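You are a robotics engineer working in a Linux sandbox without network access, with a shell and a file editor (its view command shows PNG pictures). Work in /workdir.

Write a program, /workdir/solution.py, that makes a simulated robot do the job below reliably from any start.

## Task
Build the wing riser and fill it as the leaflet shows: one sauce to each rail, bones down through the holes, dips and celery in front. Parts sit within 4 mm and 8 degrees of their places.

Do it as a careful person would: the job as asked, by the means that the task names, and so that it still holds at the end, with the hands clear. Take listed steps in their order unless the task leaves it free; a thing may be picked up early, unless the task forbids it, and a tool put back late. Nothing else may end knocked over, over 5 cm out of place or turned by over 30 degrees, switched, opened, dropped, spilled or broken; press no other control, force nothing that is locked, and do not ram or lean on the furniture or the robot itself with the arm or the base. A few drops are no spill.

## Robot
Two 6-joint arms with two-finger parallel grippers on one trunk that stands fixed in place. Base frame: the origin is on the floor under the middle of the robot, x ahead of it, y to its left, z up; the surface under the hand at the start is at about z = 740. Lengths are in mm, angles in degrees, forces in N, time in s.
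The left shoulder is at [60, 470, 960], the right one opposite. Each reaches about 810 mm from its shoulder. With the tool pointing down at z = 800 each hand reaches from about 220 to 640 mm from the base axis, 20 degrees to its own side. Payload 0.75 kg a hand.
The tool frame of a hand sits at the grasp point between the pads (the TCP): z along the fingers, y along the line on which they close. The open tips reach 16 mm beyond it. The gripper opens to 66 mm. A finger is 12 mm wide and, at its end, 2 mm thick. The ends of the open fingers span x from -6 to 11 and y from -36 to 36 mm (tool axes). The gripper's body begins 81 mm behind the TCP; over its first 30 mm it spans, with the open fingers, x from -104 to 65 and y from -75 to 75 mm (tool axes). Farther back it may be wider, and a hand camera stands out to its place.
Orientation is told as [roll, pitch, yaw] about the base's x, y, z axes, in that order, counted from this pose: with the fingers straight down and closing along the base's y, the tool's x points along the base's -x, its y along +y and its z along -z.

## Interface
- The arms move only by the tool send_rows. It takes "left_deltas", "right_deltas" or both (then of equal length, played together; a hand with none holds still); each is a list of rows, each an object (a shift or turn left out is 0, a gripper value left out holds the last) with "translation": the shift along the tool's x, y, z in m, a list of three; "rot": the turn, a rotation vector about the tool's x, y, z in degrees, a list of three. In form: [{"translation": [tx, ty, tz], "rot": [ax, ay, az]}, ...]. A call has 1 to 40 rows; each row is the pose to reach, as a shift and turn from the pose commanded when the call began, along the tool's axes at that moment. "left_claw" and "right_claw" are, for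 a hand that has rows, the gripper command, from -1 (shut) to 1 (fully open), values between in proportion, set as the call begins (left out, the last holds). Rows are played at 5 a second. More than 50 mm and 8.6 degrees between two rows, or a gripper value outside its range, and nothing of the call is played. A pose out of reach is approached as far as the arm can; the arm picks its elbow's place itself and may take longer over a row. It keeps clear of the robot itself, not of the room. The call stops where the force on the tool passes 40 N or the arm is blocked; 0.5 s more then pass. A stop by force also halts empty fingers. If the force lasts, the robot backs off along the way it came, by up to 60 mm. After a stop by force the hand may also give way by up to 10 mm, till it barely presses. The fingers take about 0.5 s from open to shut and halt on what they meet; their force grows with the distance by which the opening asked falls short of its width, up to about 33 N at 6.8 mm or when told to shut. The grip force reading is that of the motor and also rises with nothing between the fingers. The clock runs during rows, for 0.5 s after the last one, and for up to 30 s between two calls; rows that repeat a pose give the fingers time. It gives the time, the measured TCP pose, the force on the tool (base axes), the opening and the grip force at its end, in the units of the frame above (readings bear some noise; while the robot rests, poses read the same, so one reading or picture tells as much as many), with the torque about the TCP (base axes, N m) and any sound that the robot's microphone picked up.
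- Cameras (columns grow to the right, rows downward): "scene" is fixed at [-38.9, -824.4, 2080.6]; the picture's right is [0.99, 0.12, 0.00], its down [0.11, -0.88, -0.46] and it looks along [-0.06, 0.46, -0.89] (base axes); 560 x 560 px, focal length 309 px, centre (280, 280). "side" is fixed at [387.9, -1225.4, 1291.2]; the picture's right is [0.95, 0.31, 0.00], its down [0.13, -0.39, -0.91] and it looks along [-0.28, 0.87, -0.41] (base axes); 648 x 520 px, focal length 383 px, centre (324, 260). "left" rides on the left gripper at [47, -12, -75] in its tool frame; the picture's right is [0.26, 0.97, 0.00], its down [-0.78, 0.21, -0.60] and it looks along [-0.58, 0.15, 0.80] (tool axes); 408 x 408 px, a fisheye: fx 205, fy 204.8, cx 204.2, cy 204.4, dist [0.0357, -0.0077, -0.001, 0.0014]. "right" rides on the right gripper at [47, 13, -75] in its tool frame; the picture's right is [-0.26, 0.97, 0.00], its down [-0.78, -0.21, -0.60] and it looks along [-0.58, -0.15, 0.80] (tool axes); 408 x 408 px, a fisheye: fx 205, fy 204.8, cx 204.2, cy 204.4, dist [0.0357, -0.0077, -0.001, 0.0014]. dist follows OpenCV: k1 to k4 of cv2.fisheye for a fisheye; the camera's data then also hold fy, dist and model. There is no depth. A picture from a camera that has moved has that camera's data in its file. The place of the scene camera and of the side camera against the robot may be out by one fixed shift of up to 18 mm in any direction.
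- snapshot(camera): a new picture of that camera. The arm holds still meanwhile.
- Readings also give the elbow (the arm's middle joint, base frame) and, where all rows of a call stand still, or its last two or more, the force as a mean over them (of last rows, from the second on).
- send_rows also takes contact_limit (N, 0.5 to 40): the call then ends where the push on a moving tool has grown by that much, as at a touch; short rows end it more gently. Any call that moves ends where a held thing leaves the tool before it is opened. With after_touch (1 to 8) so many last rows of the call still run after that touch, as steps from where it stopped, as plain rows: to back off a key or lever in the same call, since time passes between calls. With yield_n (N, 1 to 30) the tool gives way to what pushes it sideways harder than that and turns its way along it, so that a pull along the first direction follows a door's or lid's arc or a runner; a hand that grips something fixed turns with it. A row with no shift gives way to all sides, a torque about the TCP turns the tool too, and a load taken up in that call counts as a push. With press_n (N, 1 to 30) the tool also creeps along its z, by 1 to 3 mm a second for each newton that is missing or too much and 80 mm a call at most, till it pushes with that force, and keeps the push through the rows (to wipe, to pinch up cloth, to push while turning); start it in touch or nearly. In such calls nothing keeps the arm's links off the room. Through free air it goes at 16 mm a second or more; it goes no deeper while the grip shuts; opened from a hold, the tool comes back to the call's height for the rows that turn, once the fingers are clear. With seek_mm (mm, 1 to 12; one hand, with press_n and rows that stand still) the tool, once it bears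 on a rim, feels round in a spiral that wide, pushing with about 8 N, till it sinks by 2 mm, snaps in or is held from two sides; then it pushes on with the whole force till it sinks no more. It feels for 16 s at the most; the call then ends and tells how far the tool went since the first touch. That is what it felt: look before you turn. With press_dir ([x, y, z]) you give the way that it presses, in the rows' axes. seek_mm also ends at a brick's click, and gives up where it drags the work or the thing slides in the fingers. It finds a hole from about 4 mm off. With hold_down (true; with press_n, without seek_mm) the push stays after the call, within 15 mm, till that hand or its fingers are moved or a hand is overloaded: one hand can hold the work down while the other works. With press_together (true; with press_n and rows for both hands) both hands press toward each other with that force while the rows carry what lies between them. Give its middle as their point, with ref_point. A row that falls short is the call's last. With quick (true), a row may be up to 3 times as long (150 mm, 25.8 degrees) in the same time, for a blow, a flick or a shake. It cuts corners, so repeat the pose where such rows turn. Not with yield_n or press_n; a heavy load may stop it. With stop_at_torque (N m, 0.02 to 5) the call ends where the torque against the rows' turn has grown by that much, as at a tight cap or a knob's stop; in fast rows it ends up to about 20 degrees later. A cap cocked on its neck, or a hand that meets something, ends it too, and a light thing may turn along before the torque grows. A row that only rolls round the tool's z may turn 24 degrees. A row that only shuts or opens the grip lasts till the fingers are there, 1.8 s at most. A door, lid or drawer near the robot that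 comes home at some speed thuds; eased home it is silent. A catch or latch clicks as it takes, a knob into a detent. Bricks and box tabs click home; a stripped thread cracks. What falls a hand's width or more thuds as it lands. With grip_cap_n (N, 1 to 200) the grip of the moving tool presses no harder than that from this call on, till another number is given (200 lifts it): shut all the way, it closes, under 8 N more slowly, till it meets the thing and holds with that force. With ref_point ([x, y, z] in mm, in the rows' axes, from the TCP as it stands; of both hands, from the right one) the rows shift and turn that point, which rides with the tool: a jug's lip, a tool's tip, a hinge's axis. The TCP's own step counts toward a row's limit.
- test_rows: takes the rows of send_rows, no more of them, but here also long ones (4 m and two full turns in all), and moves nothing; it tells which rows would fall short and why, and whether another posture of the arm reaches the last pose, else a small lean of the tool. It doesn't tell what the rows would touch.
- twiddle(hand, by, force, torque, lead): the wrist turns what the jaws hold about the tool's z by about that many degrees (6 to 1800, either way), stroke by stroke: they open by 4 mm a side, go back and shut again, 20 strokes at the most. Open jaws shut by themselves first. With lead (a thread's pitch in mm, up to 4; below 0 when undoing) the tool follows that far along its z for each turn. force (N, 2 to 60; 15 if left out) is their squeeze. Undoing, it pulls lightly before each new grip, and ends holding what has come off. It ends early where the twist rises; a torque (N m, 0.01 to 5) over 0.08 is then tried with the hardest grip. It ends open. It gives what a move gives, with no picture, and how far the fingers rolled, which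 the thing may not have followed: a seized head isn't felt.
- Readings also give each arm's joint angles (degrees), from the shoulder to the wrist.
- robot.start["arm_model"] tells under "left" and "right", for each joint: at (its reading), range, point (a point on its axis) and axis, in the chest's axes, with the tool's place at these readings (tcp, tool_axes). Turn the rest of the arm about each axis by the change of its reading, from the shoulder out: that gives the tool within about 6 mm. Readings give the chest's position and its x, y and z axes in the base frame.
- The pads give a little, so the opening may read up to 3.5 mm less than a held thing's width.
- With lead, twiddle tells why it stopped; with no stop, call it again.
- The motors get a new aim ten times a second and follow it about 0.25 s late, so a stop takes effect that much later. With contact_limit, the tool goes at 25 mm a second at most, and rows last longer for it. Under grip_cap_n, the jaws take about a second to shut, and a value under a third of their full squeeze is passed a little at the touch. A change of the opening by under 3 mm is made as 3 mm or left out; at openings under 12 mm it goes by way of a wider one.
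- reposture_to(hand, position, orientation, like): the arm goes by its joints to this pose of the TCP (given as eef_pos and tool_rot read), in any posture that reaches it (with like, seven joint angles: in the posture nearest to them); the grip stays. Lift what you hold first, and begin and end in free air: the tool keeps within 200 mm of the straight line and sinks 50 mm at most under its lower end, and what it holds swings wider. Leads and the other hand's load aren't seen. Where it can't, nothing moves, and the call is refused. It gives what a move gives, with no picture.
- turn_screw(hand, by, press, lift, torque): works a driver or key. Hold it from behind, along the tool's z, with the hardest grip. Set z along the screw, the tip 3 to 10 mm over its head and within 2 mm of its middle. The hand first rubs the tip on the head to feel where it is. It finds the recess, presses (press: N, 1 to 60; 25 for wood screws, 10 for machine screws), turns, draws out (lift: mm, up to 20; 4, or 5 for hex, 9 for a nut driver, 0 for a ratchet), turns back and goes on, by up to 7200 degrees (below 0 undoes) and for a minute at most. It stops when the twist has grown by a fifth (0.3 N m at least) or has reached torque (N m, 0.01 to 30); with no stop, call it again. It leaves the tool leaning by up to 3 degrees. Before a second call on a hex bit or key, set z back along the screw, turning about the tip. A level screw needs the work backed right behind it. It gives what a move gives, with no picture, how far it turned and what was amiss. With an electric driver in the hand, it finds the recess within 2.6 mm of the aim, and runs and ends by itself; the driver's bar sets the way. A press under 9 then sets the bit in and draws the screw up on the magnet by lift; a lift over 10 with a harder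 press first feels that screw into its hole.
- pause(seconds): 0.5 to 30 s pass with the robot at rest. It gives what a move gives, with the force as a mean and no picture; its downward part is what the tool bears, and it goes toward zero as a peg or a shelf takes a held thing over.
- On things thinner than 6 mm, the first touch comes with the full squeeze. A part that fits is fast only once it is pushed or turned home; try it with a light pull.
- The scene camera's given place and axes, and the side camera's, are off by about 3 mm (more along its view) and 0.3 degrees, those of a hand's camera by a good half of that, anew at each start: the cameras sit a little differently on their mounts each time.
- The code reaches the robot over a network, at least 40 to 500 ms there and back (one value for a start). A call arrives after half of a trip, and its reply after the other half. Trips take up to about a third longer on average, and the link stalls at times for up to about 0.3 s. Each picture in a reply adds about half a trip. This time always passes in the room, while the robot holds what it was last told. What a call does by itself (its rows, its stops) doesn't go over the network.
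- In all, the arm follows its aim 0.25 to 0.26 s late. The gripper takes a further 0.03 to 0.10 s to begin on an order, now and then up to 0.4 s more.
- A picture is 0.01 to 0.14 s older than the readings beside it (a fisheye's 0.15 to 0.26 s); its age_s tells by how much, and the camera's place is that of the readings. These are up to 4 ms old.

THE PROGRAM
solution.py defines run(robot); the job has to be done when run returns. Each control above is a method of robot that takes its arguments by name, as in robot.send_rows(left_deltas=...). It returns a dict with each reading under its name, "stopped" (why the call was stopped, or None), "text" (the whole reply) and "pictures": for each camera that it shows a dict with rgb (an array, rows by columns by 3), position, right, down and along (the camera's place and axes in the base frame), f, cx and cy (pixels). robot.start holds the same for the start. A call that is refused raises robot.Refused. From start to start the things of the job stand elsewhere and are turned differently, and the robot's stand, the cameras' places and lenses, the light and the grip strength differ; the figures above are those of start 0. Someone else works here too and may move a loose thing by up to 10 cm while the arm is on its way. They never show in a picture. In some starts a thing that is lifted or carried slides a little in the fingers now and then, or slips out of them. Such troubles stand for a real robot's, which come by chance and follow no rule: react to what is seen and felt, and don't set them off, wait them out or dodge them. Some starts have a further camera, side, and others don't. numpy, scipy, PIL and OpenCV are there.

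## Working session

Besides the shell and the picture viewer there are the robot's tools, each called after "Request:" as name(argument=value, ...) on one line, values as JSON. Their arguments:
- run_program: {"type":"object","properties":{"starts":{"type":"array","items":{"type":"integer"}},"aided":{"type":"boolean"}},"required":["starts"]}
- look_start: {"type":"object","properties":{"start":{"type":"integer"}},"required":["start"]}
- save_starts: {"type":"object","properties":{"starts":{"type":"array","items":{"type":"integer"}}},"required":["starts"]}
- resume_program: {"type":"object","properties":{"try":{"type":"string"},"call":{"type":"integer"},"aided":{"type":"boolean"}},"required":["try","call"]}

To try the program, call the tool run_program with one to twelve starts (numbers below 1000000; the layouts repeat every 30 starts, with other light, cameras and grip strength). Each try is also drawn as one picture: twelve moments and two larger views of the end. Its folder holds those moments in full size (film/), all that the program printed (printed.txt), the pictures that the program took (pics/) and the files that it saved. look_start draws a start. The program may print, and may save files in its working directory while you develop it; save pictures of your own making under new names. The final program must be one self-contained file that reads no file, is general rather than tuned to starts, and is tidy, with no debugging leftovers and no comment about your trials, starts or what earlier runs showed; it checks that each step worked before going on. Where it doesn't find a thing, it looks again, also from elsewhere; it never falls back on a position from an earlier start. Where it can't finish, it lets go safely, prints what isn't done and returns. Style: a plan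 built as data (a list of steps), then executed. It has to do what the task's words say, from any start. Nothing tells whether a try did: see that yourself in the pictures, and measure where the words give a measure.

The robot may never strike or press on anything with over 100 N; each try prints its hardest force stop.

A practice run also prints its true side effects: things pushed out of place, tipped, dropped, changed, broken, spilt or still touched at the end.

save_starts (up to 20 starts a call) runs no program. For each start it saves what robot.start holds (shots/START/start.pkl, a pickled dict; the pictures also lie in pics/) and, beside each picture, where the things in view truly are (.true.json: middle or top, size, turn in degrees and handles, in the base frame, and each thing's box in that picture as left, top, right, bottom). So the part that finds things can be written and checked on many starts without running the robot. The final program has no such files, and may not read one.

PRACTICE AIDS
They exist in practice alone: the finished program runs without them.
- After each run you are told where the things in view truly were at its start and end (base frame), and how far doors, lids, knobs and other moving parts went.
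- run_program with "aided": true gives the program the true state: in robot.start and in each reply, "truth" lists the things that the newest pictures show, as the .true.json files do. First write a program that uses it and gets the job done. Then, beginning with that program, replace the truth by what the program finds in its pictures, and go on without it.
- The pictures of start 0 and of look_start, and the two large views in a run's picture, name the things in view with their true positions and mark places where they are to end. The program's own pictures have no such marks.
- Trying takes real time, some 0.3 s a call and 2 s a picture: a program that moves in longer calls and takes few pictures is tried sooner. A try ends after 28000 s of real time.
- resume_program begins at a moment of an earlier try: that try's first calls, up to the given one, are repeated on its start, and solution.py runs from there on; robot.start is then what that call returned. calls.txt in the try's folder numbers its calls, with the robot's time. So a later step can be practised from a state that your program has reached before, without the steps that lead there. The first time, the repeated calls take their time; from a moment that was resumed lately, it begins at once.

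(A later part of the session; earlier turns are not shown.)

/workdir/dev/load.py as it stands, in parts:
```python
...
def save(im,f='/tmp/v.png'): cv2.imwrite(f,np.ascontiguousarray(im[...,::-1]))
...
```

View /tmp/v.png

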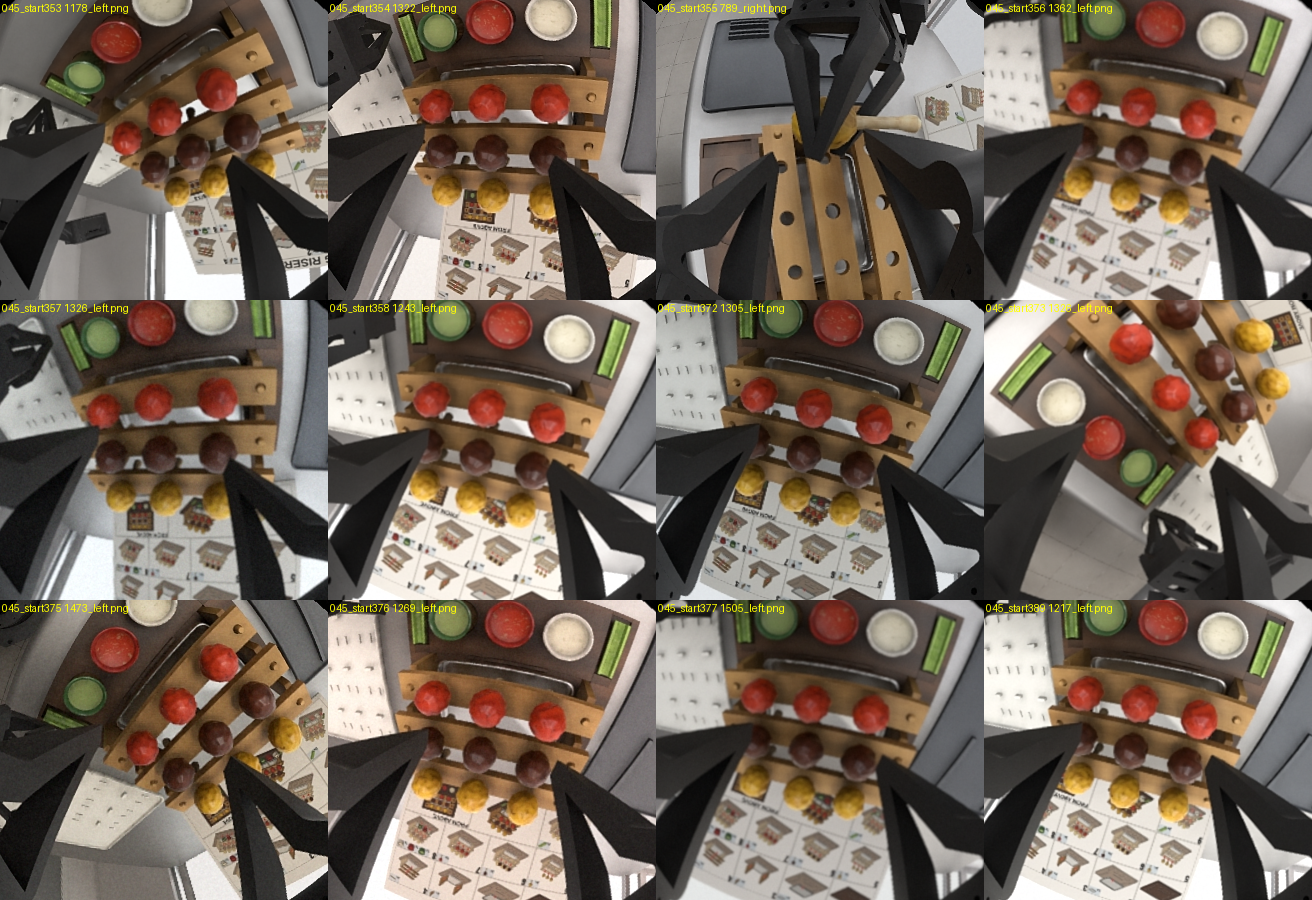

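```bash
cd /workdir; wc -l src/*; cat src/i_worker.py
```

```text
   157 src/a_geometry.py
   300 src/b_shapes.py
   225 src/c_vision.py
   221 src/d_world.py
   103 src/e_kinds.py
   313 src/f_planner.py
   187 src/g_rig.py
   186 src/h_cell.py
   320 src/i_worker.py
   328 src/j_finder.py
   358 src/k_job.py
  2698 total
# ---------------------------------------------------------------- taking and putting down

# How far a part may move unseen: in the fingers (about and along the tool's axes), then the board when it is pushed.
GRIPPED = (0.7, 2.5, 0.7, 1.5, 0.4, 1.5)
CARRIED = (0.2, 1.0, 0.2, 0.5, 0.1, 0.5)
SLID = (2, 8, 2, 5, 0.5, 5)
SLID_FLAT = (0.3, 8, 0.3, 5, 0.2, 5)
NUDGED = (0.02, 0.02, 0.25, 0.8, 0.8, 0.02)
# Meat is lined up at HOVER over its seat; in its hole it rolls about a point MEAT_ROLL under its middle.
HOVER, MEAT_ROLL = 3.5, 13.0

# Where a part is to go: a function that gives its pose, and the things that carry it there.
Place = namedtuple("Place", "seat carriers")
# A hand's task of putting a part in a place, turned so against it, while the other hand may watch.
Errand = namedtuple("Errand", "hand thing place turn watcher")
Seating = namedtuple("Seating", "score edges local")


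class Doubtful(Trouble):
    """A trouble after which a part has to be looked for anew."""

    def __init__(self, message, thing):
        super().__init__(message)
        self.thing = thing


class Lost(Doubtful):
    def __init__(self, thing):
        super().__init__(f"the {thing} is not where it was", thing)


def in_tool_axes(local, sigmas):
    change = adjoint(inverse(local))
    return change @ spread_of(*sigmas) @ change.T


def miss(thing, where, seat):
    """How far a part is from its seat: sideways, upward, and in degrees."""
    off = apply(where, thing.shape.heart) - apply(seat, thing.shape.heart)
    if KINDS[thing.kind].turns > 2:
        return np.hypot(*off[:2]), off[2], angle(where[:3, 2], seat[:3, 2])
    turns = [np.linalg.norm(rotvec((inverse(seat @ turn) @ where)[:3, :3])) for turn in symmetries(thing.kind)]
    return np.hypot(*off[:2]), off[2], min(turns)


def tool_over(errand, height):
    """The tool's pose at which the held part is so high over its seat."""
    return shifted(errand.place.seat() @ errand.turn, Z * height) @ inverse(errand.thing.local)


def goes_through_hole(errand):
    return errand.thing.kind == "lollipop" and bool(errand.place.carriers)


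class Worker(Cell):
    """Takes parts, passes them from hand to hand and puts them down, looking as it goes."""

    def reach_in(self, hand, thing, grip):
        """Bring the open fingers to their places at a thing that lies somewhere or that the other hand holds."""
        def tool(by):
            return backed(self.world.where(thing) @ grip.pose, by)

        self.set_fingers(hand, grip.opening)
        self.travel(hand, tool(BACK_OFF))
        if not self.look(hand, thing):
            raise Lost(thing)
        self.settle(hand, tool(BACK_OFF), 3.5, up_and_down=5)
        self.glide(hand, tool(20))
        self.look(hand, thing)
        self.settle(hand, tool(20), (grip.opening - grip.width) / 3.5, up_and_down=4)
        self.glide(hand, tool(0))
        for _ in range(3):
            self.look(hand, thing)
            self.settle(hand, tool(0), 1.6, tries=3, up_and_down=1.8)
            if np.linalg.norm((self.world.tool(hand) - tool(0))[:3, 3]) < 3.5:
                break

    def take(self, hand, thing, grip):
        world = self.world
        self.reach_in(hand, thing, grip)
        self.set_fingers(hand, 0, KINDS[thing.kind].squeeze)
        if not is_held(grip, world.widths[hand]):
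            thing.misses.append(grip.pose)
            world.loosen(thing, shaken_by(thing, 2))
            self.let_go(hand, grip)
            raise Trouble(f"the fingers miss the {thing}")
        if thing.origin is None:
            thing.origin = world.where(thing)
        local = inverse(world.tool(hand)) @ world.where(thing)
        pads = local @ grip.pose
        local = shifted(turned(local, np.cross(pads[:3, 1], Y) / RAD, pads[:3, 3]), -Y * pads[1, 3])
        world.put(thing, hand, local, in_tool_axes(local, GRIPPED))
        thing.grip = grip

    def pinch(self, hand, tool, grip):
        """Shut the fingers on a tray's rim, with the tool at this pose."""
        self.set_fingers(hand, grip.opening)
        self.travel(hand, backed(tool))
        self.settle(hand, backed(tool, 20), 2.5, up_and_down=3)
        self.settle(hand, tool, 3, up_and_down=1.5)
        self.set_fingers(hand, 0, 20)
        if not is_held(grip, self.world.widths[hand]):
            self.let_go(hand, grip)
            raise Trouble("the fingers miss the tray's rim")

    def let_go(self, hand, grip):
        self.set_fingers(hand, grip.opening)
        self.withdraw(hand, backed(self.world.tool(hand)))

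    def check_hold(self, hand, *beside, watcher=None, carried=True):
        """See how the part sits in the fingers, where it may have slid or swung, most likely if carried; gives what was seen."""
        world, thing = self.world, self.world.held(hand)
        if not world.grasps(hand):
            raise Lost(thing)
        pictures = {eye: self.picture(eye) for eye in (hand, watcher) if eye}

        def rate(local, sigmas, handicap, eyes=tuple(pictures)):
            """How well the pictures agree on the part if it sits about so in the fingers."""
            with world.trial():
                thing.local = local
                world.loosen(thing, in_tool_axes(local, sigmas))
                for eye in eyes:
                    world.observe(eye, pictures[eye], thing, edges=0.3)
                fits = [world.compare(eye, picture, thing)[0] for eye, picture in pictures.items()]
                score = sum(merit(fit, handicap) for fit in fits)
                worst = min((fit.edges for fit in fits if fit.seen > 20), default=max(fit.edges for fit in fits))
                return Seating(score, worst, thing.local)

        before, slid = thing.local, SLID_FLAT if thing.kind == "side" and thing.grip.width < 12 else SLID
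        handicap = 0.07 if carried and thing.kind not in ("cup", "celery") else 0.17
        with world.trial():
            for (eye, picture), other in itertools.product(pictures.items(), beside):
                world.observe(eye, picture, other)
            options = [rate(before, CARRIED, 0)]
            options += [rate(before, slid, handicap, eyes) for eyes in itertools.permutations(pictures)]
            if thing.kind == "pan" and max(options, key=lambda option: option.score).edges < (0.85 if carried else 0.65):
                options += [rate(shifted(turned(before, Y * swing, 8 * Z), (x, 0, z)), np.divide(slid, 2),
                                 handicap, tuple(pictures)[::-1])
                            for swing, x, z in itertools.product((-10, 0, 10), (-7, 0, 7), (-7, 0, 7))]
            if max(option.edges for option in options) < 0.6:
                swung = [rate(turned(before, Y * swing, 8 * Z), slid, 0.2) for swing in range(-112, 113, 16)]
                options += [option for option in swung if option.edges > 0.65]
        best = max(options, key=lambda option: option.score)
        if best is not options[0]:
            thing.local = best.local
        world.loosen(thing, in_tool_axes(thing.local, CARRIED if best is options[0] else np.divide(slid, 3)))
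        return self.witness(pictures, thing, *beside)

    def pick_up(self, hand, thing, grip):
        lift = lift_of(thing)
        self.rest(OTHER[hand])
        self.take(hand, thing, grip)
        self.withdraw(hand, shifted(self.world.tool(hand), Z * lift))
        self.check_hold(hand)

    def hand_over(self, giver, thing, grip, meeting_pose):
        given = thing.grip
        self.travel(giver, meeting_pose @ inverse(thing.local))
        self.check_hold(giver)
        self.take(OTHER[giver], thing, grip)
        self.let_go(giver, given)
        self.check_hold(OTHER[giver], watcher=giver)
        self.rest(giver)

    def readings_over(self, errand, height):
        return self.readings_for(errand.hand, tool_over(errand, height))

    def stray(self, errand, carried=False):
        """How far the held part's feet are off sideways, how high the highest is, how far it leans, and what is seen."""
        hand, thing, place, turn, watcher = errand
        seen = self.check_hold(hand, *place.carriers, watcher=watcher, carried=carried)
        where, seat, feet = self.world.where(thing), place.seat() @ turn, KINDS[thing.kind].feet
        off = apply(where, feet) - apply(seat, feet)
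        return np.hypot(off[:, 0], off[:, 1]).max(), off[:, 2].max(), angle(where[:3, 2], seat[:3, 2]), seen

    def shake(self, errand, hard):
        """Allow for what a touch of the held part may have moved."""
        world = self.world
        world.moved(errand.hand, world.joints[errand.hand], shaken=hard)
        world.loosen(self.board, spread_of(*NUDGED))
        for other in world.things:
            if other.step:
                world.loosen(other, shaken_by(other, 0.25 if KINDS[errand.thing.kind].entry > 12 else 0.1))

    def insert(self, errand):
        """Line the held part up over its seat and lower it, stage by stage; tells whether it is seen to be in."""
        hand, thing, place, _, _ = errand
        kind, readings = KINDS[thing.kind], functools.partial(self.readings_over, errand)
        sideways, height, tilt, seen = self.stray(errand, carried=True)
        if place.carriers and not set(place.carriers) & set(seen):
            raise Lost(place.carriers[0])
        for k in range(8):
            if tilt > 18 or np.isinf(strain(self.world, hand, tool_over(errand, kind.drop), 0.3)):
                raise Trouble(f"the {thing} has swung in the fingers")
            self.run_in(hand, readings(kind.entry + 3 * (k == 0)), readings(kind.entry) - readings(kind.entry + 10))
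            if self.touches(hand):
                raise Trouble(f"the {thing} touches something over its place")
            sideways, height, tilt, seen = self.stray(errand)
            level = -2.5 < height - kind.drop < 3.5 if kind.drop else height < kind.entry + 6
            if thing in seen and sideways < kind.play * (1 + k / 12) and level and tilt < 2:
                break
        if thing not in seen or sideways > 3.5:
            raise Trouble(f"the {thing} can't be lined up")
        if kind.drop:
            return level and sideways < 2.2

        above = self.world.tool(hand)
        for aim in [*np.arange(kind.entry - 10, 3, -11), *[-2.5] * (not goes_through_hole(errand))]:
            self.creep(hand, readings(aim))
            self.shake(errand, aim < 0)
            sideways, height, tilt, _ = self.stray(errand)
            depth = max(kind.entry - 15 - aim, 0)
            highest = max(aim + (3.3 + depth / 6 if thing.kind in FOOD else 5.5), min(kind.entry / 3, 6))
            if sideways > 3.5 + depth / 10 or height > highest or tilt > 5 + depth / 7:
                break
        else:
            if thing.kind != "pan":
                return True
        if thing.kind == "pan" and sideways < 6 and tilt < 5:
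            # A pan that has caught on a rib slides off it when it is drawn to the middle.
            for _ in range(3):
                if sideways < 1.6 and height < 2.6:
                    break
                self.follow(hand, [readings(-1)], pace=4, free=False)
                self.shake(errand, True)
                sideways, height, tilt, _ = self.stray(errand)
            if sideways < 2.8 and height < 3.3:
                return True
        elif thing.kind not in FOOD and place.carriers and sideways < 5 and tilt < 5:
            self.feel_down(hand)
            for _ in range(2):
                self.shake(errand, True)
                sideways, height, tilt, _ = self.stray(errand)
            if sideways < 3.5 and height < 3:
                return True
        self.withdraw(hand, shifted(above, Z * 10))
        return False

    def seat_meat(self, errand, straight_down=True):
        """Meat that is let go on the rim of its hole rolls in askew, so it hovers till it is over the middle."""
        hand, thing, place, _, _ = errand
        down = False
        for k in range(14):
            sideways, height, _ = miss(thing, self.world.where(thing), place.seat())
            if down and (sideways + height < 1.8 + k / 20 or height < 0.8):
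                return
            down = not down and sideways < 0.8 + k / 20 and (k > 0 or straight_down)
            self.creep(hand, self.readings_over(errand, -1.5 if down else HOVER))
            self.shake(errand, down)
            self.stray(errand)

    def meat_lean(self, errand):
        """How meat leans in its hole, as a rotation vector: its bone shows it, or else the way that its middle has gone."""
        where, seat = self.world.where(errand.thing), errand.place.seat()
        return max(np.cross(Z, where[:3, 2]), np.cross(Z, (where - seat)[:3, 3]) / MEAT_ROLL, key=np.linalg.norm) / RAD

    def straighten_meat(self, errand, grip):
        """Take meat that leans in its hole again and stand it upright; tells whether there is room for that."""
        hand, thing, place, turn, _ = errand
        world, scene = self.world, self.scene_about(thing)

        def offset():
            return (world.where(thing) - place.seat())[:3, 3]

        def leaning(by):
            return shifted(place.seat(), offset()) @ pose(turn=place.seat()[:3, :3].T @ by) @ turn

        def cost(share):
            tools = np.array([backed(leaning(lean * part) @ grip.pose, by)
                              for part in (share, share - 1) for by in (0, BACK_OFF)])
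            return strain(world, hand, tools, 0.2).max() + scene.crowding(tools, grip.opening, 0.2)

        rolled, lean = offset(), self.meat_lean(errand)
        least, share = min((cost(share), share) for share in (0, 0.5, 1))
        if np.isinf(least):
            return False
        thing.local = inverse(world.where(thing.parent)) @ leaning(lean * share)
        self.take(hand, thing, grip)
        self.stray(errand)
        thing.local = inverse(world.tool(hand)) @ leaning(lean + np.cross(Z, offset() - rolled) / MEAT_SEAT / RAD)
        self.seat_meat(errand, straight_down=False)
        return True

    def roomy_opening(self, hand, grip):
        """A wider opening than the grip's own, as far as that doesn't bring the fingers close to something else."""
        scene, tool = self.scene(hand), self.world.tool(hand)
        rooms = {extra: scene.clearance(apply(tool, hand_points(grip.opening + extra)), 6) for extra in (0, 3, 6)}
        return grip.opening + max(extra for extra, room in rooms.items() if room > rooms[0] - 0.5)

    def release(self, errand):
        """Let go of a part that is in its seat and draw back; tells whether it is still seen there."""
        hand, thing, place, turn, watcher = errand
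        world, carrier = self.world, self.board if place.carriers else None
        self.set_fingers(hand, self.roomy_opening(hand, thing.grip) if goes_through_hole(errand) else thing.grip.opening)
        settled = place.seat() @ min(symmetries(thing.kind), key=lambda other: np.abs(other - turn)[:3, :3].sum())
        world.put(thing, carrier, inverse(world.where(carrier)) @ settled, shaken_by(thing, 1.3))
        self.withdraw(hand, backed(world.tool(hand)))
        return thing in self.witness({eye: self.picture(eye) for eye in (hand, watcher) if eye}, thing, *place.carriers)

    def put_down(self, hand, thing, place, turn):
        """Bring the held part over its seat, with the other hand's camera looking on, and let go once it is in."""
        world, kind, seat = self.world, KINDS[thing.kind], place.seat()
        errand = Errand(hand, thing, place, turn, watcher=None)
        self.travel(hand, tool_over(errand, kind.entry + 14))
        own, low = unit(seat[:3, 3] - world.camera(hand)[:3, 3]), 3 * (kind.turns > 2)
        sights = (apply(seat, kind.feet)[:, None] + AROUND + Z * (kind.entry - 2)).reshape(-1, 3)
        if self.go_and_see(OTHER[hand], sights, 190, lambda ways: -3 * (ways @ own) ** 2 - low * ways[:, 2] ** 2):
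            errand = errand._replace(watcher=OTHER[hand])
        if not any(self.insert(errand) for _ in range(4)):
            raise Trouble(f"the {thing} doesn't go into its place")
        if goes_through_hole(errand):
            self.seat_meat(errand)
        grip, seen = held_grip(thing), self.release(errand)
        for most in (6.3, 6.8, 7.5) if goes_through_hole(errand) else ():
            if seen and most < np.linalg.norm(self.meat_lean(errand)) < 25 and self.straighten_meat(errand, grip):
                seen = self.release(errand)
        self.rest(OTHER[hand])
        if not seen:
            raise Lost(thing)
```

View /workdir/runs/045_start355/film.png

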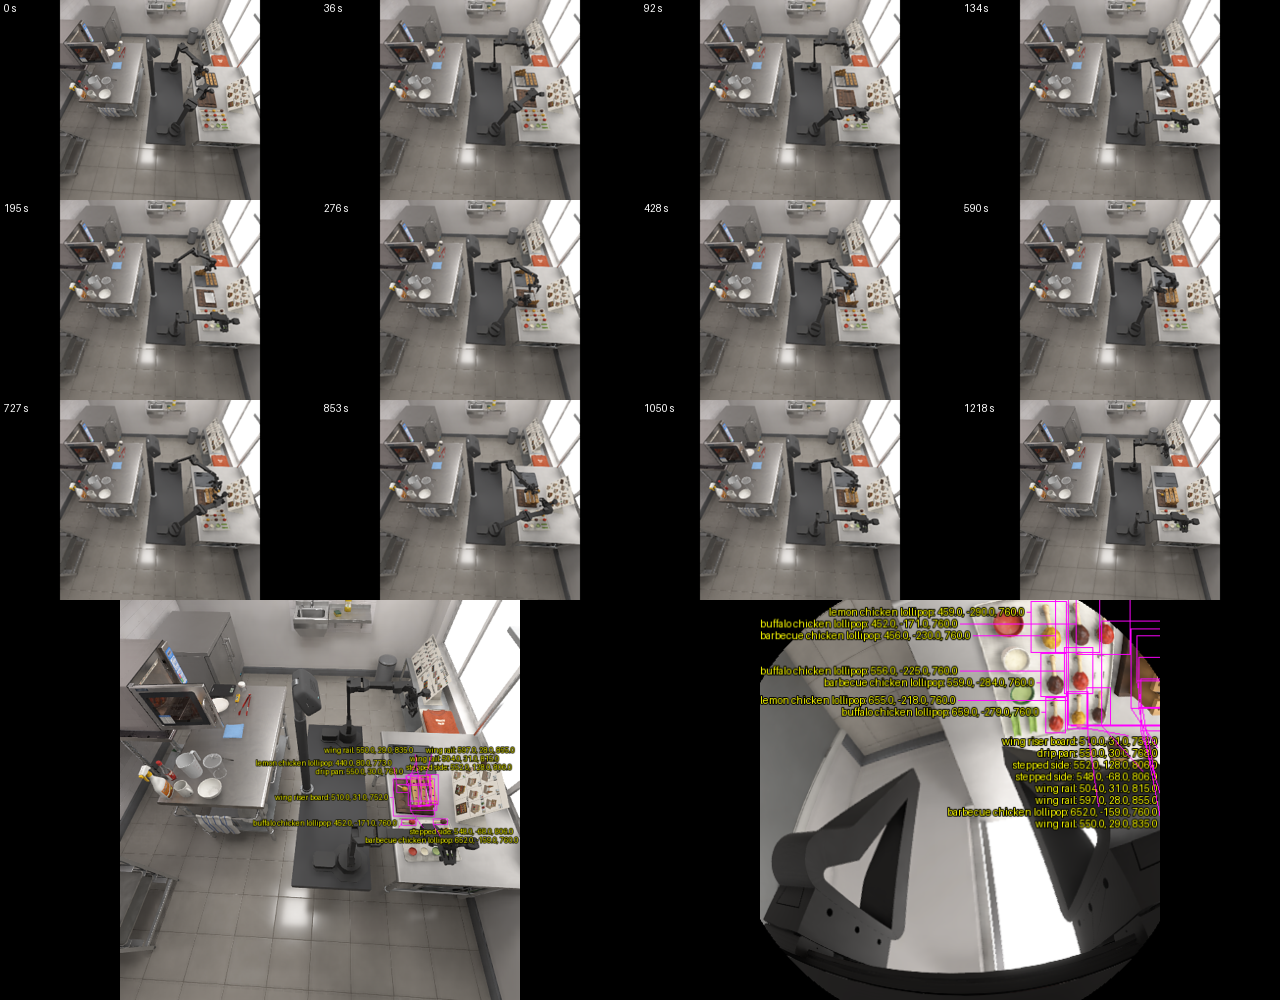

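```bash
cd /workdir; cat src/k_job.py; sed -n 1,400p runs/045_start355/calls.txt | cut -c1-110 | awk 'NR%25==0'; wc -l runs/045_start355/calls.txt; ls dev
```

```text
# ---------------------------------------------------------------- the job

Step = namedtuple("Step", "kind colour place")
Way = namedtuple("Way", "cost thing hand grip turn taking meeting_pose")
# A rail that lies beyond FAR_AHEAD can't be brought to a top step that is farther than LONG_REACH from both shoulders.
FAR_AHEAD, LONG_REACH = 660, 705
# A rail that no grip reaches is drawn nearer by this much at a time.
RAKE_STROKE = 42
# Meat can't be taken beyond this level distance from a shoulder; its tray is then pulled nearer by PULL.
MEAT_REACH, PULL = 703, 42
# The counter is flat for at least this far in front of the tray with the riser's parts.
FLAT_AHEAD = 12


class Missing(Trouble):
    """A part that a step needs has not been found."""


def build_plan(board, last_rail_x=0.0):
    """The leaflet's steps, with each part's place on the board; of like places, the one hardest to reach comes first."""
    def reach(place):
        return min(np.linalg.norm(apply(board, place) - shoulder(hand)) for hand in SIDE)

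    rails = [np.array([RISER_X + (k - 1) * STEP_RUN, 0, top - GROOVE_DEPTH]) for k, top in enumerate(STEP_TOPS)]
    plan = [("pan", None, (RISER_X, 0, 0))]
    plan += [("side", None, (RISER_X, y, -GROOVE_DEPTH)) for y in (-GROOVE_Y, GROOVE_Y)]
    top_first = last_rail_x > FAR_AHEAD and reach(rails[2]) > LONG_REACH
    plan += [("rail", None, rails[k]) for k in ((0, 2, 1) if top_first else (0, 1, 2))]
    for colour, rail in zip(("yellow", "brown", "red"), rails[::-1]):
        holes = [rail + (0, k * HOLE_PITCH, RAIL_THICKNESS + MEAT_SEAT) for k in (0, 1, -1)]
        plan += [("lollipop", colour, place) for place in sorted(holes, key=reach, reverse=True)]
    plan += [("cup", colour, (FRONT_X, k * POCKET_PITCH, -POCKET_DEPTH))
             for k, colour in ((1, "pale"), (0, "red"), (-1, "green"))]
    plan += [("celery", None, (FRONT_X, y, -POCKET_DEPTH)) for y in (CELERY_Y, -CELERY_Y)]
    return [Step(kind, colour, pose(place)) for kind, colour, place in plan]


class Job(Finder):
    """Chooses a part, a hand and a grip for each step, and carries it out."""

    def __init__(self, robot):
        super().__init__(robot)
        self.todo, self.pulled = build_plan(pose()), False

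    def placed(self, kind):
        return [thing for thing in self.world.things if thing.kind == kind and thing.step]

    def carriers(self, step):
        if step.kind == "rail":
            return self.placed("side")
        if step.kind == "lollipop":
            return [rail for rail in self.placed("rail") if abs(rail.step.place[0, 3] - step.place[0, 3]) < 1]
        return [self.board]

    def seat(self, step):
        """Where a step's part belongs, going by where the parts that carry it have been seen."""
        place = step.place
        if step.kind == "rail":
            right, left = [apply(side.local @ inverse(side.step.place), place[:3, 3] + Y * side.step.place[1, 3])
                           for side in sorted(self.carriers(step), key=lambda side: side.step.place[1, 3])]
            place = frame(Z, left - right, (left + right) / 2)
        if step.kind == "lollipop":
            rail = self.carriers(step)[0]
            holes = apply(rail.local, [(0, k * HOLE_PITCH, RAIL_THICKNESS + MEAT_SEAT) for k in (-1, 0, 1)])
            place = pose(min(holes, key=lambda hole: np.linalg.norm(hole - place[:3, 3])))
        return self.world.where(self.board) @ place

    def in_place(self, thing, step, slack=1.0):
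        """Whether a part sits in a step's place; meat may lean in its hole."""
        limits = (6.5, 3.5, 25) if thing.kind == "lollipop" else (4, 3.5, 7)
        return (thing.parent not in SIDE
                and np.all(np.abs(miss(thing, self.world.where(thing), self.seat(step))) < slack * np.array(limits)))

    # ------------------------------------------------------------ choosing

    def candidates(self, step):
        """The parts worth planning for: one begun with, the nearest rail, the piece of meat that suits the place's distance."""
        world = self.world
        free = [t for t in world.things if (t.kind, t.colour) == step[:2] and not t.step]
        if not free:
            raise Missing(f"no {step.kind} is found")
        begun = [thing for thing in free if thing.origin is not None or self.in_place(thing, step)]
        if begun:
            return [max(begun, key=lambda thing: (thing.parent in SIDE, self.in_place(thing, step)))]
        if step.kind == "rail":
            return [min(free, key=lambda thing: world.where(thing)[0, 3])]
        if step.kind == "lollipop":
            def far(where):
                return np.linalg.norm(where[:3, 3] - shoulder("right"))
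            rank = sum(far(self.seat(other)) < far(self.seat(step)) - 1 for other in self.todo if other[:2] == step[:2])
            return [sorted(free, key=lambda thing: far(world.where(thing)))[min(rank, len(free) - 1)]]
        return free

    def best_way(self, thing, seat, where=None, changes=1):
        """How a part gets to a seat from where it is, or from another pose, changing hands so many times at most."""
        world, kind, scene = self.world, KINDS[thing.kind], self.scene_about(thing)
        changes *= thing.kind != "cup"
        held = thing.parent if thing.parent in SIDE and where is None else None
        sources = [Hold(thing)] if held else [
            Site(world, hand, thing, world.where(thing) if where is None else where, lift_of(thing), scene) for hand in SIDE]

        def target(hand, as_held=False):
            return Site(world, hand, thing, shifted(seat, Z * kind.drop), kind.entry - kind.drop + 8, scene, kind.tilts, as_held)

        targets, ways = {hand: target(hand, hand == held) for hand in SIDE}, []
        for source in sources:
            cost, g = choose_grip(source, targets[source.hand])
            ways.append(Way(cost, thing, source.hand, source.grip(g), targets[source.hand].turn(g), None, None))
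        for source in sources if changes and min(way.cost for way in ways) > 2 else ():
            cost, g, taking, meeting_pose = choose_handover(world, thing, source, targets[OTHER[source.hand]], scene)
            ways.append(Way(cost + 2, thing, source.hand, source.grip(g), None, taking, meeting_pose))
        for source in sources if changes > 1 and np.isinf(min(way.cost for way in ways)) else ():
            cost, g, taking, meeting_pose = choose_handover(world, thing, source, Midair(OTHER[source.hand], thing), scene)
            ways.append(Way(cost + choose_grip(target(source.hand))[0],
                            thing, source.hand, source.grip(g), None, taking, meeting_pose))
        return min(ways, key=lambda way: way.cost)

    def stations(self, thing):
        """Free places to set a part down on its way: where it or its like came from, or at the board's front."""
        def on_board(place):
            return Place(lambda: self.world.where(self.board) @ place, [self.board])

        if thing.parent in SIDE:
            yield Place(thing.origin.copy, [])
        for step in self.todo if thing.kind == "cup" else ():
            if step.kind == "cup" and step.colour != thing.colour:
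                yield on_board(step.place)
            if step.kind == "celery":
                yield from (on_board(shifted(step.place, (x, 0, POCKET_DEPTH))) for x in (0, -15, 15))
        for other in self.placed("cup" if thing.kind == "celery" else thing.kind):
            for yaw in (0, 45, 90, 135) if thing.kind == "celery" else (0,):
                if other.origin is not None:
                    yield Place((other.origin @ pose(turn=Z * yaw)).copy, [])

    def station(self, thing, seat):
        """The best place from which a part that can't go straight to its seat can be taken anew, if there is one."""
        best, least = None, np.inf
        for place in self.stations(thing):
            cost = self.best_way(thing, place.seat(), changes=0).cost
            if cost < least:
                cost += self.best_way(thing, seat, place.seat()).cost
            if cost < least:
                best, least = place, cost
            if least < (1 if thing.kind == "cup" else 4):
                break
        return best

    # ------------------------------------------------------------ doing

    def rake_nearer(self, rail):
        """Draw a rail that lies far off toward the robot, if its way is free and a hand can get behind it."""
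        world, where = self.world, self.world.where(rail)
        turn = max(symmetries("rail"), key=lambda turn: (where @ turn)[0, 0])
        pull = -RAKE_STROKE * unit((where @ turn)[:3, 0] * [1, 1, 0])
        scene = Scene([(other.shape, world.where(other)) for other in world.things if other is not rail] + self.fixtures,
                      self.back + RAKE_STROKE)

        def cost(hand, grip):
            tool = where @ grip.pose
            tools = np.array([backed(tool), tool, shifted(tool, pull)])
            return grip.cost + strain(world, hand, tools, 0.1).max() + scene.crowding(shifted(tools, Z * 3), grip.opening, 0.2)

        rakes = [grip._replace(pose=turn @ grip.pose) for grip in rail_rakes()]
        hand, grip = min(itertools.product(SIDE, rakes), key=lambda option: cost(*option))
        way = np.vstack([apply(shifted(where, share * pull + Z * 5), rail.shape.cloud) for share in (0.25, 0.5, 0.75, 1)])
        if np.isfinite(cost(hand, grip)) and scene.clearance(way) > 0:
            self.rest(OTHER[hand])
            self.reach_in(hand, rail, grip)
            self.glide(hand, shifted(world.tool(hand), pull), pace=3, free=False)
            world.put(rail, None, shifted(world.where(rail), 0.9 * pull), shaken_by(rail, 3))
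            self.withdraw(hand, backed(world.tool(hand)))
            raise Doubtful("the rail had to be drawn nearer", rail)

    def bring(self, thing, place):
        """Carry a part to a place, planning anew from how it sits in the fingers."""
        for _ in range(6):
            way = self.best_way(thing, place.seat(), changes=2)
            if np.isinf(way.cost):
                break
            if thing.parent not in SIDE:
                self.pick_up(way.hand, thing, way.grip)
            elif way.taking:
                self.hand_over(way.hand, thing, way.taking, way.meeting_pose)
            else:
                return self.put_down(way.hand, thing, place, way.turn)
        if thing.kind == "rail" and thing.parent is None and self.world.where(thing)[0, 3] > FAR_AHEAD:
            self.rake_nearer(thing)
        thing.hemmed_in = True
        raise Doubtful(f"no hand can bring the {thing} to its place", thing)

    def carry_out(self, step):
        place, things = Place(functools.partial(self.seat, step), self.carriers(step)), self.candidates(step)
        thing = things[0]
        if not self.in_place(thing, step):
            cost, thing = min((self.best_way(thing, place.seat()) for thing in things), key=lambda way: way.cost)[:2]
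            station = self.station(thing, place.seat()) if np.isinf(cost) else None
            if station:
                self.bring(thing, station)
            self.bring(thing, place)
            if not self.in_place(thing, step):
                raise Doubtful(f"the {thing} doesn't sit in its place", thing)
        self.world.attach(thing, self.board)
        thing.step = step

    def recover(self, trouble):
        """Bring the hands clear, see what they still hold, and find what has gone."""
        world, lost = self.world, trouble.thing if isinstance(trouble, Doubtful) else None
        seats = [self.seat(step) for step in self.todo[:1]]
        for hand in sorted(SIDE, key=lambda hand: bool(world.held(hand))):
            thing = world.held(hand)
            if thing and not world.grasps(hand):
                self.forget(thing, *seats)
                self.withdraw(hand, shifted(world.tool(hand), Z * 40))
            self.come_clear(hand)
        if lost and (lost is self.board or lost.step):
            self.find_board_again()
        elif lost in world.things and lost.parent not in SIDE:
            self.forget(lost, *seats)
        if isinstance(trouble, Missing):
            self.find_parts(self.free_hands(world.where(self.board)[:3, 3]), astray=True)
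        elif self.missing and self.missing[-1].hunches:
            self.find_again(self.missing[-1])
        for hand in SIDE:
            if world.held(hand):
                self.rest(OTHER[hand])
                watching = self.go_and_see(OTHER[hand], world.tool(hand)[:3, 3], 190,
                                           lambda ways: 3 * (ways @ world.tool(hand)[:3, 1]) ** 2)
                self.check_hold(hand, watcher=OTHER[hand] if watching else None)
                self.rest(OTHER[hand])

    def insist(self, action, *arguments):
        """Try an action, and after each trouble recover and try again."""
        trouble = None
        for _ in range(8):
            try:
                if trouble:
                    print(f"Trying again: {trouble}.")
                    self.recover(trouble)
                return action(*arguments)
            except Trouble as error:
                if isinstance(error, Missing) and isinstance(trouble, Missing):
                    raise
                trouble = error
        raise trouble

    def inspect(self):
        """Look at the finished riser from both sides; gives the parts that the pictures don't show in their places.

        The sides are hidden by now, and the rails speak for them.
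        """
        world, spot = self.world, apply(self.world.where(self.board), [0, 0, 40])
        parts = [thing for thing in world.things if thing.step and thing.kind != "side"]
        votes = dict.fromkeys([self.board, *parts], 0)
        for hand in SIDE:
            for picture in filter(None, (self.survey(hand, spot, swing, 240) for swing in (-50, 30))):
                self.look(hand, self.board, picture=picture)
                for thing in votes:
                    fit = world.compare(hand, picture, thing, shaken_by(thing, 1))[0]
                    votes[thing] += (fit.seen > 15) * (1 if fit.edges > 0.45 and fit.inside > 0.5 else -1)
                if votes[self.board] < 0 and sum(votes.values()) < 0:
                    raise Lost(self.board)
            self.rest(hand)
        return [thing for thing in parts if votes[thing] < 0 or not self.in_place(thing, thing.step, slack=2)]

    def plan_pull(self, hand):
        """A grip on the food tray's side rim, its pose, and a shift toward the hand's shoulder that keeps it on the flat."""
        trays = {kind: at @ FIXTURES[kind][0][1] for kind, at in self.trays.items()}
        tray, half = trays["lollipop"], FIXTURES["lollipop"][0][0].high
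        fronts = {kind: apply(at, [(x, y, 0) for x, y in rectangle(*half[:2])])[:, 0].min() for kind, at in trays.items()}
        forward_by = np.clip(fronts["lollipop"] - fronts["rail"] + FLAT_AHEAD, 0, 0.6 * PULL)
        shift = -np.array([forward_by, SIDE[hand] * np.sqrt(PULL ** 2 - forward_by ** 2), 0])
        way = shift @ tray[:3, :3]
        spot = way / abs(way[1]) * (half[1] - 2.5) + 9 * Z
        scene = Scene([(thing.shape, self.world.where(thing)) for thing in self.world.things])
        options = [grip for off in range(-35, 36, 7)
                   for grip in grips(spot + X * off, Y, 4, 9, (-20, 0, 20), (off / 30) ** 2, 13.5 * Z)]
        grip = min(options, key=lambda grip: grip.cost + np.nan_to_num(strain(self.world, hand, tray @ grip.pose), nan=np.inf)
                   + max(12 - scene.clearance(apply(tray @ grip.pose, hand_points(grip.opening))), 0) ** 2 / 10)
        return grip, tray @ grip.pose, shift

    def reach_for_food(self):
        """If some meat lies too far off, pull its tray a little nearer, and find the food anew."""
        world = self.world
        food = [thing for thing in world.things if thing.kind in FOOD]
        far, hand = min((max((level_distance(hand, world.where(thing)) for thing in food), default=0), hand) for hand in SIDE)
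        if far < MEAT_REACH or self.pulled or len(self.trays) < 2:
            return
        grip, tool, shift = self.plan_pull(hand)
        self.pinch(hand, tool, grip)
        self.pulled = True
        for thing in food:
            self.forget(thing, shifted(world.where(thing), shift))
        start = world.tool(hand)
        self.glide(hand, shifted(start, shift), pace=3, free=False)
        self.trays["lollipop"] = shifted(self.trays["lollipop"], (world.tool(hand) - start)[:3, 3] * [1, 1, 0])
        self.let_go(hand, grip)
        self.find_parts([hand])

    def take_stock(self):
        """Find the board, the parts and their trays, and lay the plan out for them."""
        world = self.world
        for hand in SIDE:
            self.rest(hand)
        self.find_board()
        self.find_parts(SIDE)
        self.find_trays()
        self.note_fixtures()
        self.reach_for_food()
        self.note_fixtures()
        ahead = np.vstack([apply(world.where(thing), thing.shape.cloud) for thing in world.things])[:, 0]
        self.front, self.back = ahead.min(), ahead.max() + 45
        rails = [world.where(thing)[0, 3] for thing in world.things if thing.kind == "rail"]
        self.todo = build_plan(world.where(self.board), max(rails, default=0))

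    def work(self):
        """Carry out the plan; food that the last look doesn't find in its place is looked for and put there once more."""
        self.insist(self.take_stock)
        for last_round in (False, True):
            while self.todo:
                self.insist(self.carry_out, self.todo[0])
                self.todo.pop(0)
            amiss = self.insist(self.inspect)
            self.todo = [thing.step for thing in amiss]
            if last_round or not amiss or any(thing.kind not in FOOD for thing in amiss):
                return
            for thing in amiss:
                self.forget(thing, self.seat(thing.step))
            self.insist(self.find_again, amiss[0])

    def set_free(self, hand):
        """Put back what the hand holds, or else lower it till it is nearly down, and take the hand away."""
        world, thing = self.world, self.world.held(hand)
        if thing:
            try:
                self.bring(thing, Place(thing.origin.copy, []))
            except Trouble:
                if thing.parent == hand:
                    room = self.scene(hand).clearance(apply(world.where(thing), thing.shape.cloud), 300)
                    self.glide(hand, shifted(world.tool(hand), -Z * room), pace=8, free=False)
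                    self.let_go(hand, thing.grip)
                    world.attach(thing, None)
        self.come_clear(hand)
        self.rest(hand)


def run(robot):
    job = Job(robot)
    try:
        job.work()
    except Trouble as trouble:
        print(f"Stopped: {trouble}.")
    for hand in SIDE:
        try:
            job.set_free(hand)
        except Trouble as trouble:
            print(f"The {hand} hand stays where it is: {trouble}.")
    left = [" ".join(filter(None, (step.colour, step.kind))) for step in job.todo]
    print("Not done: " + ", ".join(left) + "." if left else "The wing riser is built and filled.")
25 38.4 s send_rows
50 80.0 s test_rows
75 120.1 s send_rows
100 159.6 s snapshot
125 193.0 s test_rows
150 233.8 s send_rows
175 277.8 s send_rows
200 314.9 s send_rows
225 357.1 s snapshot
250 394.3 s send_rows
275 440.9 s snapshot
300 479.6 s send_rows
325 519.5 s test_rows
350 568.1 s send_rows
375 615.8 s test_rows
400 661.1 s send_rows
754 runs/045_start355/calls.txt
askew.py
bm.py
bm0.py
bmv.py
cm.py
crops.py
cu.py
dbg.py
dv.py
ed.py
ends.py
ev.py
ex1.py
ex10.py
ex2.py
ex3.py
ex4.py
ex5.py
ex6.py
ex7.py
ex8.py
ex9.py
exlib.py
first.py
fitb.py
fitc.py
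fs.py
lay.py
load.py
m1.py
m2.py
m3.py
m4.py
m5.py
m6.py
mk.sh
ms.py
nocups.py
only.py
pre.py
rp.py
sheet.py
shove.py
st1.py
st2.py
t1.py
t10.py
t11.py
t12.py
t13.py
t14.py
t15.py
t16.py
t17.py
t2.py
t3.py
t4.py
t5.py
t6.py
t7.py
t8.py
t9.py
top.py
v0.py
x1.py
x2.py
x3.py
x4.py
x5.py
```

```bash
cd /workdir; ls runs/045_start355/pics | grep png | tr '\n' ' '; cat src/e_kinds.py
```

```text
000_left.png 000_right.png 000_scene.png 000_side.png 011_left.png 014_left.png 018_left.png 022_left.png 028_right.png 032_right.png 036_right.png 039_right.png 046_left.png 049_left.png 053_left.png 056_left.png 060_left.png 067_right.png 070_right.png 074_right.png 077_right.png 081_right.png 089_left.png 092_left.png 094_left.png 101_left.png 109_left.png 110_right.png 112_left.png 113_right.png 116_left.png 117_right.png 119_left.png 120_right.png 122_left.png 123_right.png 126_left.png 127_right.png 129_left.png 130_right.png 134_left.png 136_right.png 143_left.png 145_left.png 147_left.png 153_left.png 157_left.png 162_right.png 165_right.png 168_right.png 174_right.png 175_left.png 188_right.png 189_left.png 191_right.png 192_left.png 195_right.png 196_left.png 198_right.png 199_left.png 201_right.png 202_left.png 204_right.png 205_left.png 208_right.png 209_left.png 211_right.png 212_left.png 216_right.png 217_left.png 228_left.png 230_left.png 232_left.png 237_left.png 245_left.png 246_right.png 248_left.png 249_right.png 252_left.png 253_right.png 255_left.png 256_right.png 258_left.png 259_right.png 261_left.png 262_right.png 264_left.png 265_right.png 268_left.png 269_right.png 273_left.png 274_right.png 282_left.png 284_left.png 286_left.png 291_left.png 299_left.png 300_right.png 302_left.png 303_right.png 306_left.png 307_right.png 309_left.png 310_right.png 312_left.png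 313_right.png 315_left.png 316_right.png 318_left.png 319_right.png 323_left.png 324_right.png 332_left.png 334_left.png 337_left.png 343_left.png 349_left.png 350_right.png 353_left.png 354_right.png 356_left.png 357_right.png 359_left.png 360_right.png 362_left.png 363_right.png 365_left.png 366_right.png 370_left.png 371_right.png 378_left.png 381_left.png 383_left.png 389_left.png 396_left.png 397_right.png 399_left.png 400_right.png 402_left.png 403_right.png 405_left.png 406_right.png 408_left.png 409_right.png 414_left.png 415_right.png 425_right.png 427_right.png 429_right.png 435_right.png 439_right.png 444_left.png 447_left.png 449_left.png 456_left.png 457_right.png 467_left.png 468_right.png 470_left.png 471_right.png 473_left.png 474_right.png 476_left.png 477_right.png 479_left.png 480_right.png 482_left.png 483_right.png 486_left.png 487_right.png 489_left.png 490_right.png 492_left.png 493_right.png 496_left.png 497_right.png 500_left.png 501_right.png 503_left.png 504_right.png 506_left.png 507_right.png 510_left.png 511_right.png 513_left.png 514_right.png 516_left.png 517_right.png 527_left.png 528_right.png 537_left.png 538_right.png 540_left.png 541_right.png 543_left.png 544_right.png 546_left.png 547_right.png 550_left.png 552_right.png 554_left.png 555_right.png 557_left.png 558_right.png 560_left.png 561_right.png 563_left.png 564_right.png 567_left.png 568_right.png 570_left.png 571_right.png 573_left.png 574_right.png 576_left.png 577_right.png 579_left.png 580_right.png 583_left.png 584_right.png 587_left.png 588_right.png 590_left.png 591_right.png 593_left.png 594_right.png 603_left.png 604_right.png 611_left.png 612_right.png 614_left.png 615_right.png 618_left.png 619_right.png 621_left.png 622_right.png 624_left.png 625_right.png 628_left.png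 629_right.png 631_left.png 632_right.png 634_left.png 635_right.png 637_left.png 638_right.png 640_left.png 641_right.png 643_left.png 644_right.png 647_left.png 648_right.png 650_left.png 651_right.png 653_left.png 654_right.png 657_left.png 658_right.png 660_left.png 661_right.png 664_left.png 665_right.png 667_left.png 668_right.png 670_left.png 671_right.png 673_left.png 674_right.png 676_left.png 677_right.png 679_left.png 680_right.png 682_left.png 683_right.png 692_left.png 693_right.png 699_left.png 703_right.png 712_left.png 713_right.png 718_left.png 723_right.png 732_left.png 733_right.png 738_left.png 742_right.png 752_left.png 753_right.png 758_left.png 762_right.png 771_left.png 772_right.png 777_left.png 781_right.png 785_left.png 789_right.png 792_right.png 794_right.png # ---------------------------------------------------------------- how each kind of part is handled

Grip = namedtuple("Grip", "pose width opening cost")


def grips(point, closing, width, gap, leans, cost=0.0, touch=(0, 0, 6), lean_cost=0.3):
    """Grips that close along one line and lean about it; `touch` is where the point lies in the tool's frame."""
    down = unit(np.cross(closing, np.cross(closing, Z)))
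    for lean, flip in itertools.product(leans, (1, -1)):
        tool = frame(rot(closing * lean) @ down, flip * closing, point) @ pose(-np.array(touch))
        yield Grip(tool, width, min(width + 2 * gap, OPEN), cost + lean_cost * (lean / 60) ** 2)


def pan_grips():
    for touch, extra in ((13.5 * Z, 0), (15.5 * Z, 0.8)):
        for along in (-30, -15, 0, 15, 30):
            yield from grips((-62.5, along, 8), X, 3, 8, range(-60, 61, 10), cost=extra + (along / 40) ** 2, touch=touch)
        yield from grips((0, -82.5, 8), Y, 3, 8, range(-60, 61, 10), cost=extra + 1, touch=touch)


def side_grips():
    """By its faces, or across its top step if it lies flat."""
    spots = [(x, STEP_TOPS[int((x + 69) // STEP_RUN)] - 20) for x in (-54, -36, -10, 10, 36, 54)]
    for x, z in spots + [(-50, 25), (50, 30), (50, 55)]:
        yield from grips((x, 0, z), Y, 9, 8, range(-180, 180, 12), cost=((x - 8) / 90) ** 2, lean_cost=0.05)
    for leans in (range(50, 131, 10), range(-130, -49, 10)):
        yield from grips((STEP_RUN, 0, 92), X, STEP_RUN, 5, leans, cost=4, touch=(3.5, 0, 13.5), lean_cost=0)


def rail_grips():
    """By its edges, more lightly if it lies on a flat top, or aslant from a lower edge to an upper one, which reaches farther."""
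    for y in range(-75, 76, 15):
        yield from grips((0, y, 5), X, 36, 5, range(-72, 73, 6), cost=(y / 80) ** 2, touch=8 * Z)
    for y in range(-60, 61, 30):
        yield from grips((0, y, 5), X, 36, 5, range(-40, 41, 10), cost=1.5 + (y / 80) ** 2, touch=(3.5, 0, 13.5))
    for y, (slant, extra) in itertools.product(range(-45, 46, 15), ((15, 1), (21, 2.5))):
        yield from grips((0, y, 5), rot(Y * slant) @ X, 37.3, 4.5, range(-48, 49, 6),
                         cost=extra + (y / 80) ** 2, touch=(3.5, 0, 12))


def rail_rakes():
    """Spread fingers that lean over the rail, with their tips behind its +x edge."""
    for lean in range(20, 51, 5):
        yield from grips((22 + 0.36 * lean, 0, 5), Y, 50, 5, [-lean], touch=(4, 0, 17), lean_cost=3)


def lollipop_grips():
    """By the meat, or aslant across it, which reaches farther; on the thin bone the first touch would be too hard."""
    yield from grips((0, 0, 0), Y, 2 * MEAT_RADIUS, 6, range(30, 131, 6), lean_cost=0)
    for slant, extra in ((-24, 3), (-12, 1.2), (12, 1.2), (24, 3)):
        yield from grips((0, 0, 0), rot(X * slant) @ Y, 2 * MEAT_RADIUS, 6, range(112, 141, 7),
                         cost=extra, lean_cost=0, touch=8 * Z)


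def cup_grips():
    yield from grips((0, 0, 24), Y, 48.8, 6, range(0, 71, 7), touch=4 * Z, lean_cost=1.5)


def celery_grips():
    """By its sides, more lightly if it lies in a pocket."""
    for x in (-25, -18, -9, 0, 9, 18, 25):
        yield from grips((x, 0, 7), Y, 18, 5, range(-96, 97, 4), cost=(x / 35) ** 2, touch=12 * Z)
    for x in (-18, 0, 18):
        yield from grips((x, 0, 8), Y, 18, 5, range(-40, 41, 10), cost=3 + (x / 35) ** 2, touch=(3.5, 0, 15))


# turns: how many turns about z leave it the same; squeeze: grip force; lift: how far it rises to come free;
# feet: its points that enter its place first; entry: how far over its place it is lined up; play: how closely;
# drop: how far over its place it is let go, where the fingers would catch; tilts: turns from which it settles there by itself.
Kind = namedtuple("Kind", "shape grips turns squeeze lift feet entry play drop tilts", defaults=[0, ()])
KINDS = {
    "pan": Kind(pan_shape, list(pan_grips()), 2, 40, 30, [(x, y, 0) for x, y in rectangle(60, 80)], 10, 1.1),
    "side": Kind(side_shape, list(side_grips()), 1, 40, 25, [(x, 0, 0) for x in (-66, -25, 25, 66)], GROOVE_DEPTH + 4, 0.7),
    "rail": Kind(rail_shape, list(rail_grips()), 2, 40, 25, [(0, y, 0) for y in (-98, -50, 50, 98)], PEG_HEIGHT + 4, 1.2,
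                 tilts=[Y * a for a in (-6, -3, 3, 6)]),
    "lollipop": Kind(lollipop_shape, list(lollipop_grips()), 36, 4.5, 35, [(0, 0, -BONE_END)], BONE_END - MEAT_SEAT + 5, 1.3),
    "cup": Kind(cup_shape, list(cup_grips()), 36, 10, 25, [(x, y, 0) for x, y in rectangle(15, 15)], POCKET_DEPTH + 5, 1.1),
    "celery": Kind(celery_shape, list(celery_grips()), 2, 6, 25, [(x, 0, 0) for x in (-30, 30)], POCKET_DEPTH + 4, 1.2,
                   drop=POCKET_DEPTH + 4, tilts=[X * a for a in (-18, -12, -6, 6, 12, 18)]),
}
FOOD = ("lollipop", "cup", "celery")


def symmetries(kind):
    count = KINDS[kind].turns
    return np.array([pose(turn=Z * 360 * k / count) for k in range(count)])


def is_held(grip, opening):
    """Whether the fingers stand as far apart as they do with the part between them."""
    return max(grip.width - 6.5, 0.7) < opening < grip.width + 4.5


def lift_of(thing):
    """How far a part has to rise to come free: of the tray, or of the board if it has been put there."""
    kind = KINDS[thing.kind]
    return kind.lift if thing.origin is None else max(kind.lift, kind.entry + 5)


def held_grip(thing):
    return thing.grip._replace(pose=inverse(thing.local), cost=0)
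```

```bash
cd /workdir; cat > /tmp/mont.py <<'E'
import sys
from PIL import Image, ImageDraw
run=sys.argv[1]; names=sys.argv[2:]
cols=4; s=400
rows=(len(names)+cols-1)//cols
im=Image.new('RGB',(cols*s,rows*s))
for i,n in enumerate(names):
    p=Image.open(f'/workdir/runs/{run}/pics/{n}.png').convert('RGB').resize((s,s))
    ImageDraw.Draw(p).text((3,3),n,fill=(255,255,0))
    im.paste(p,((i%cols)*s,(i//cols)*s))
im.save('/tmp/v.png')
E
python3 /tmp/mont.py 045_start355 449_left 456_left 457_right 467_left 468_right 473_left 474_right 479_left 480_right 482_left 483_right 493_right
```

```text
(no output)
```

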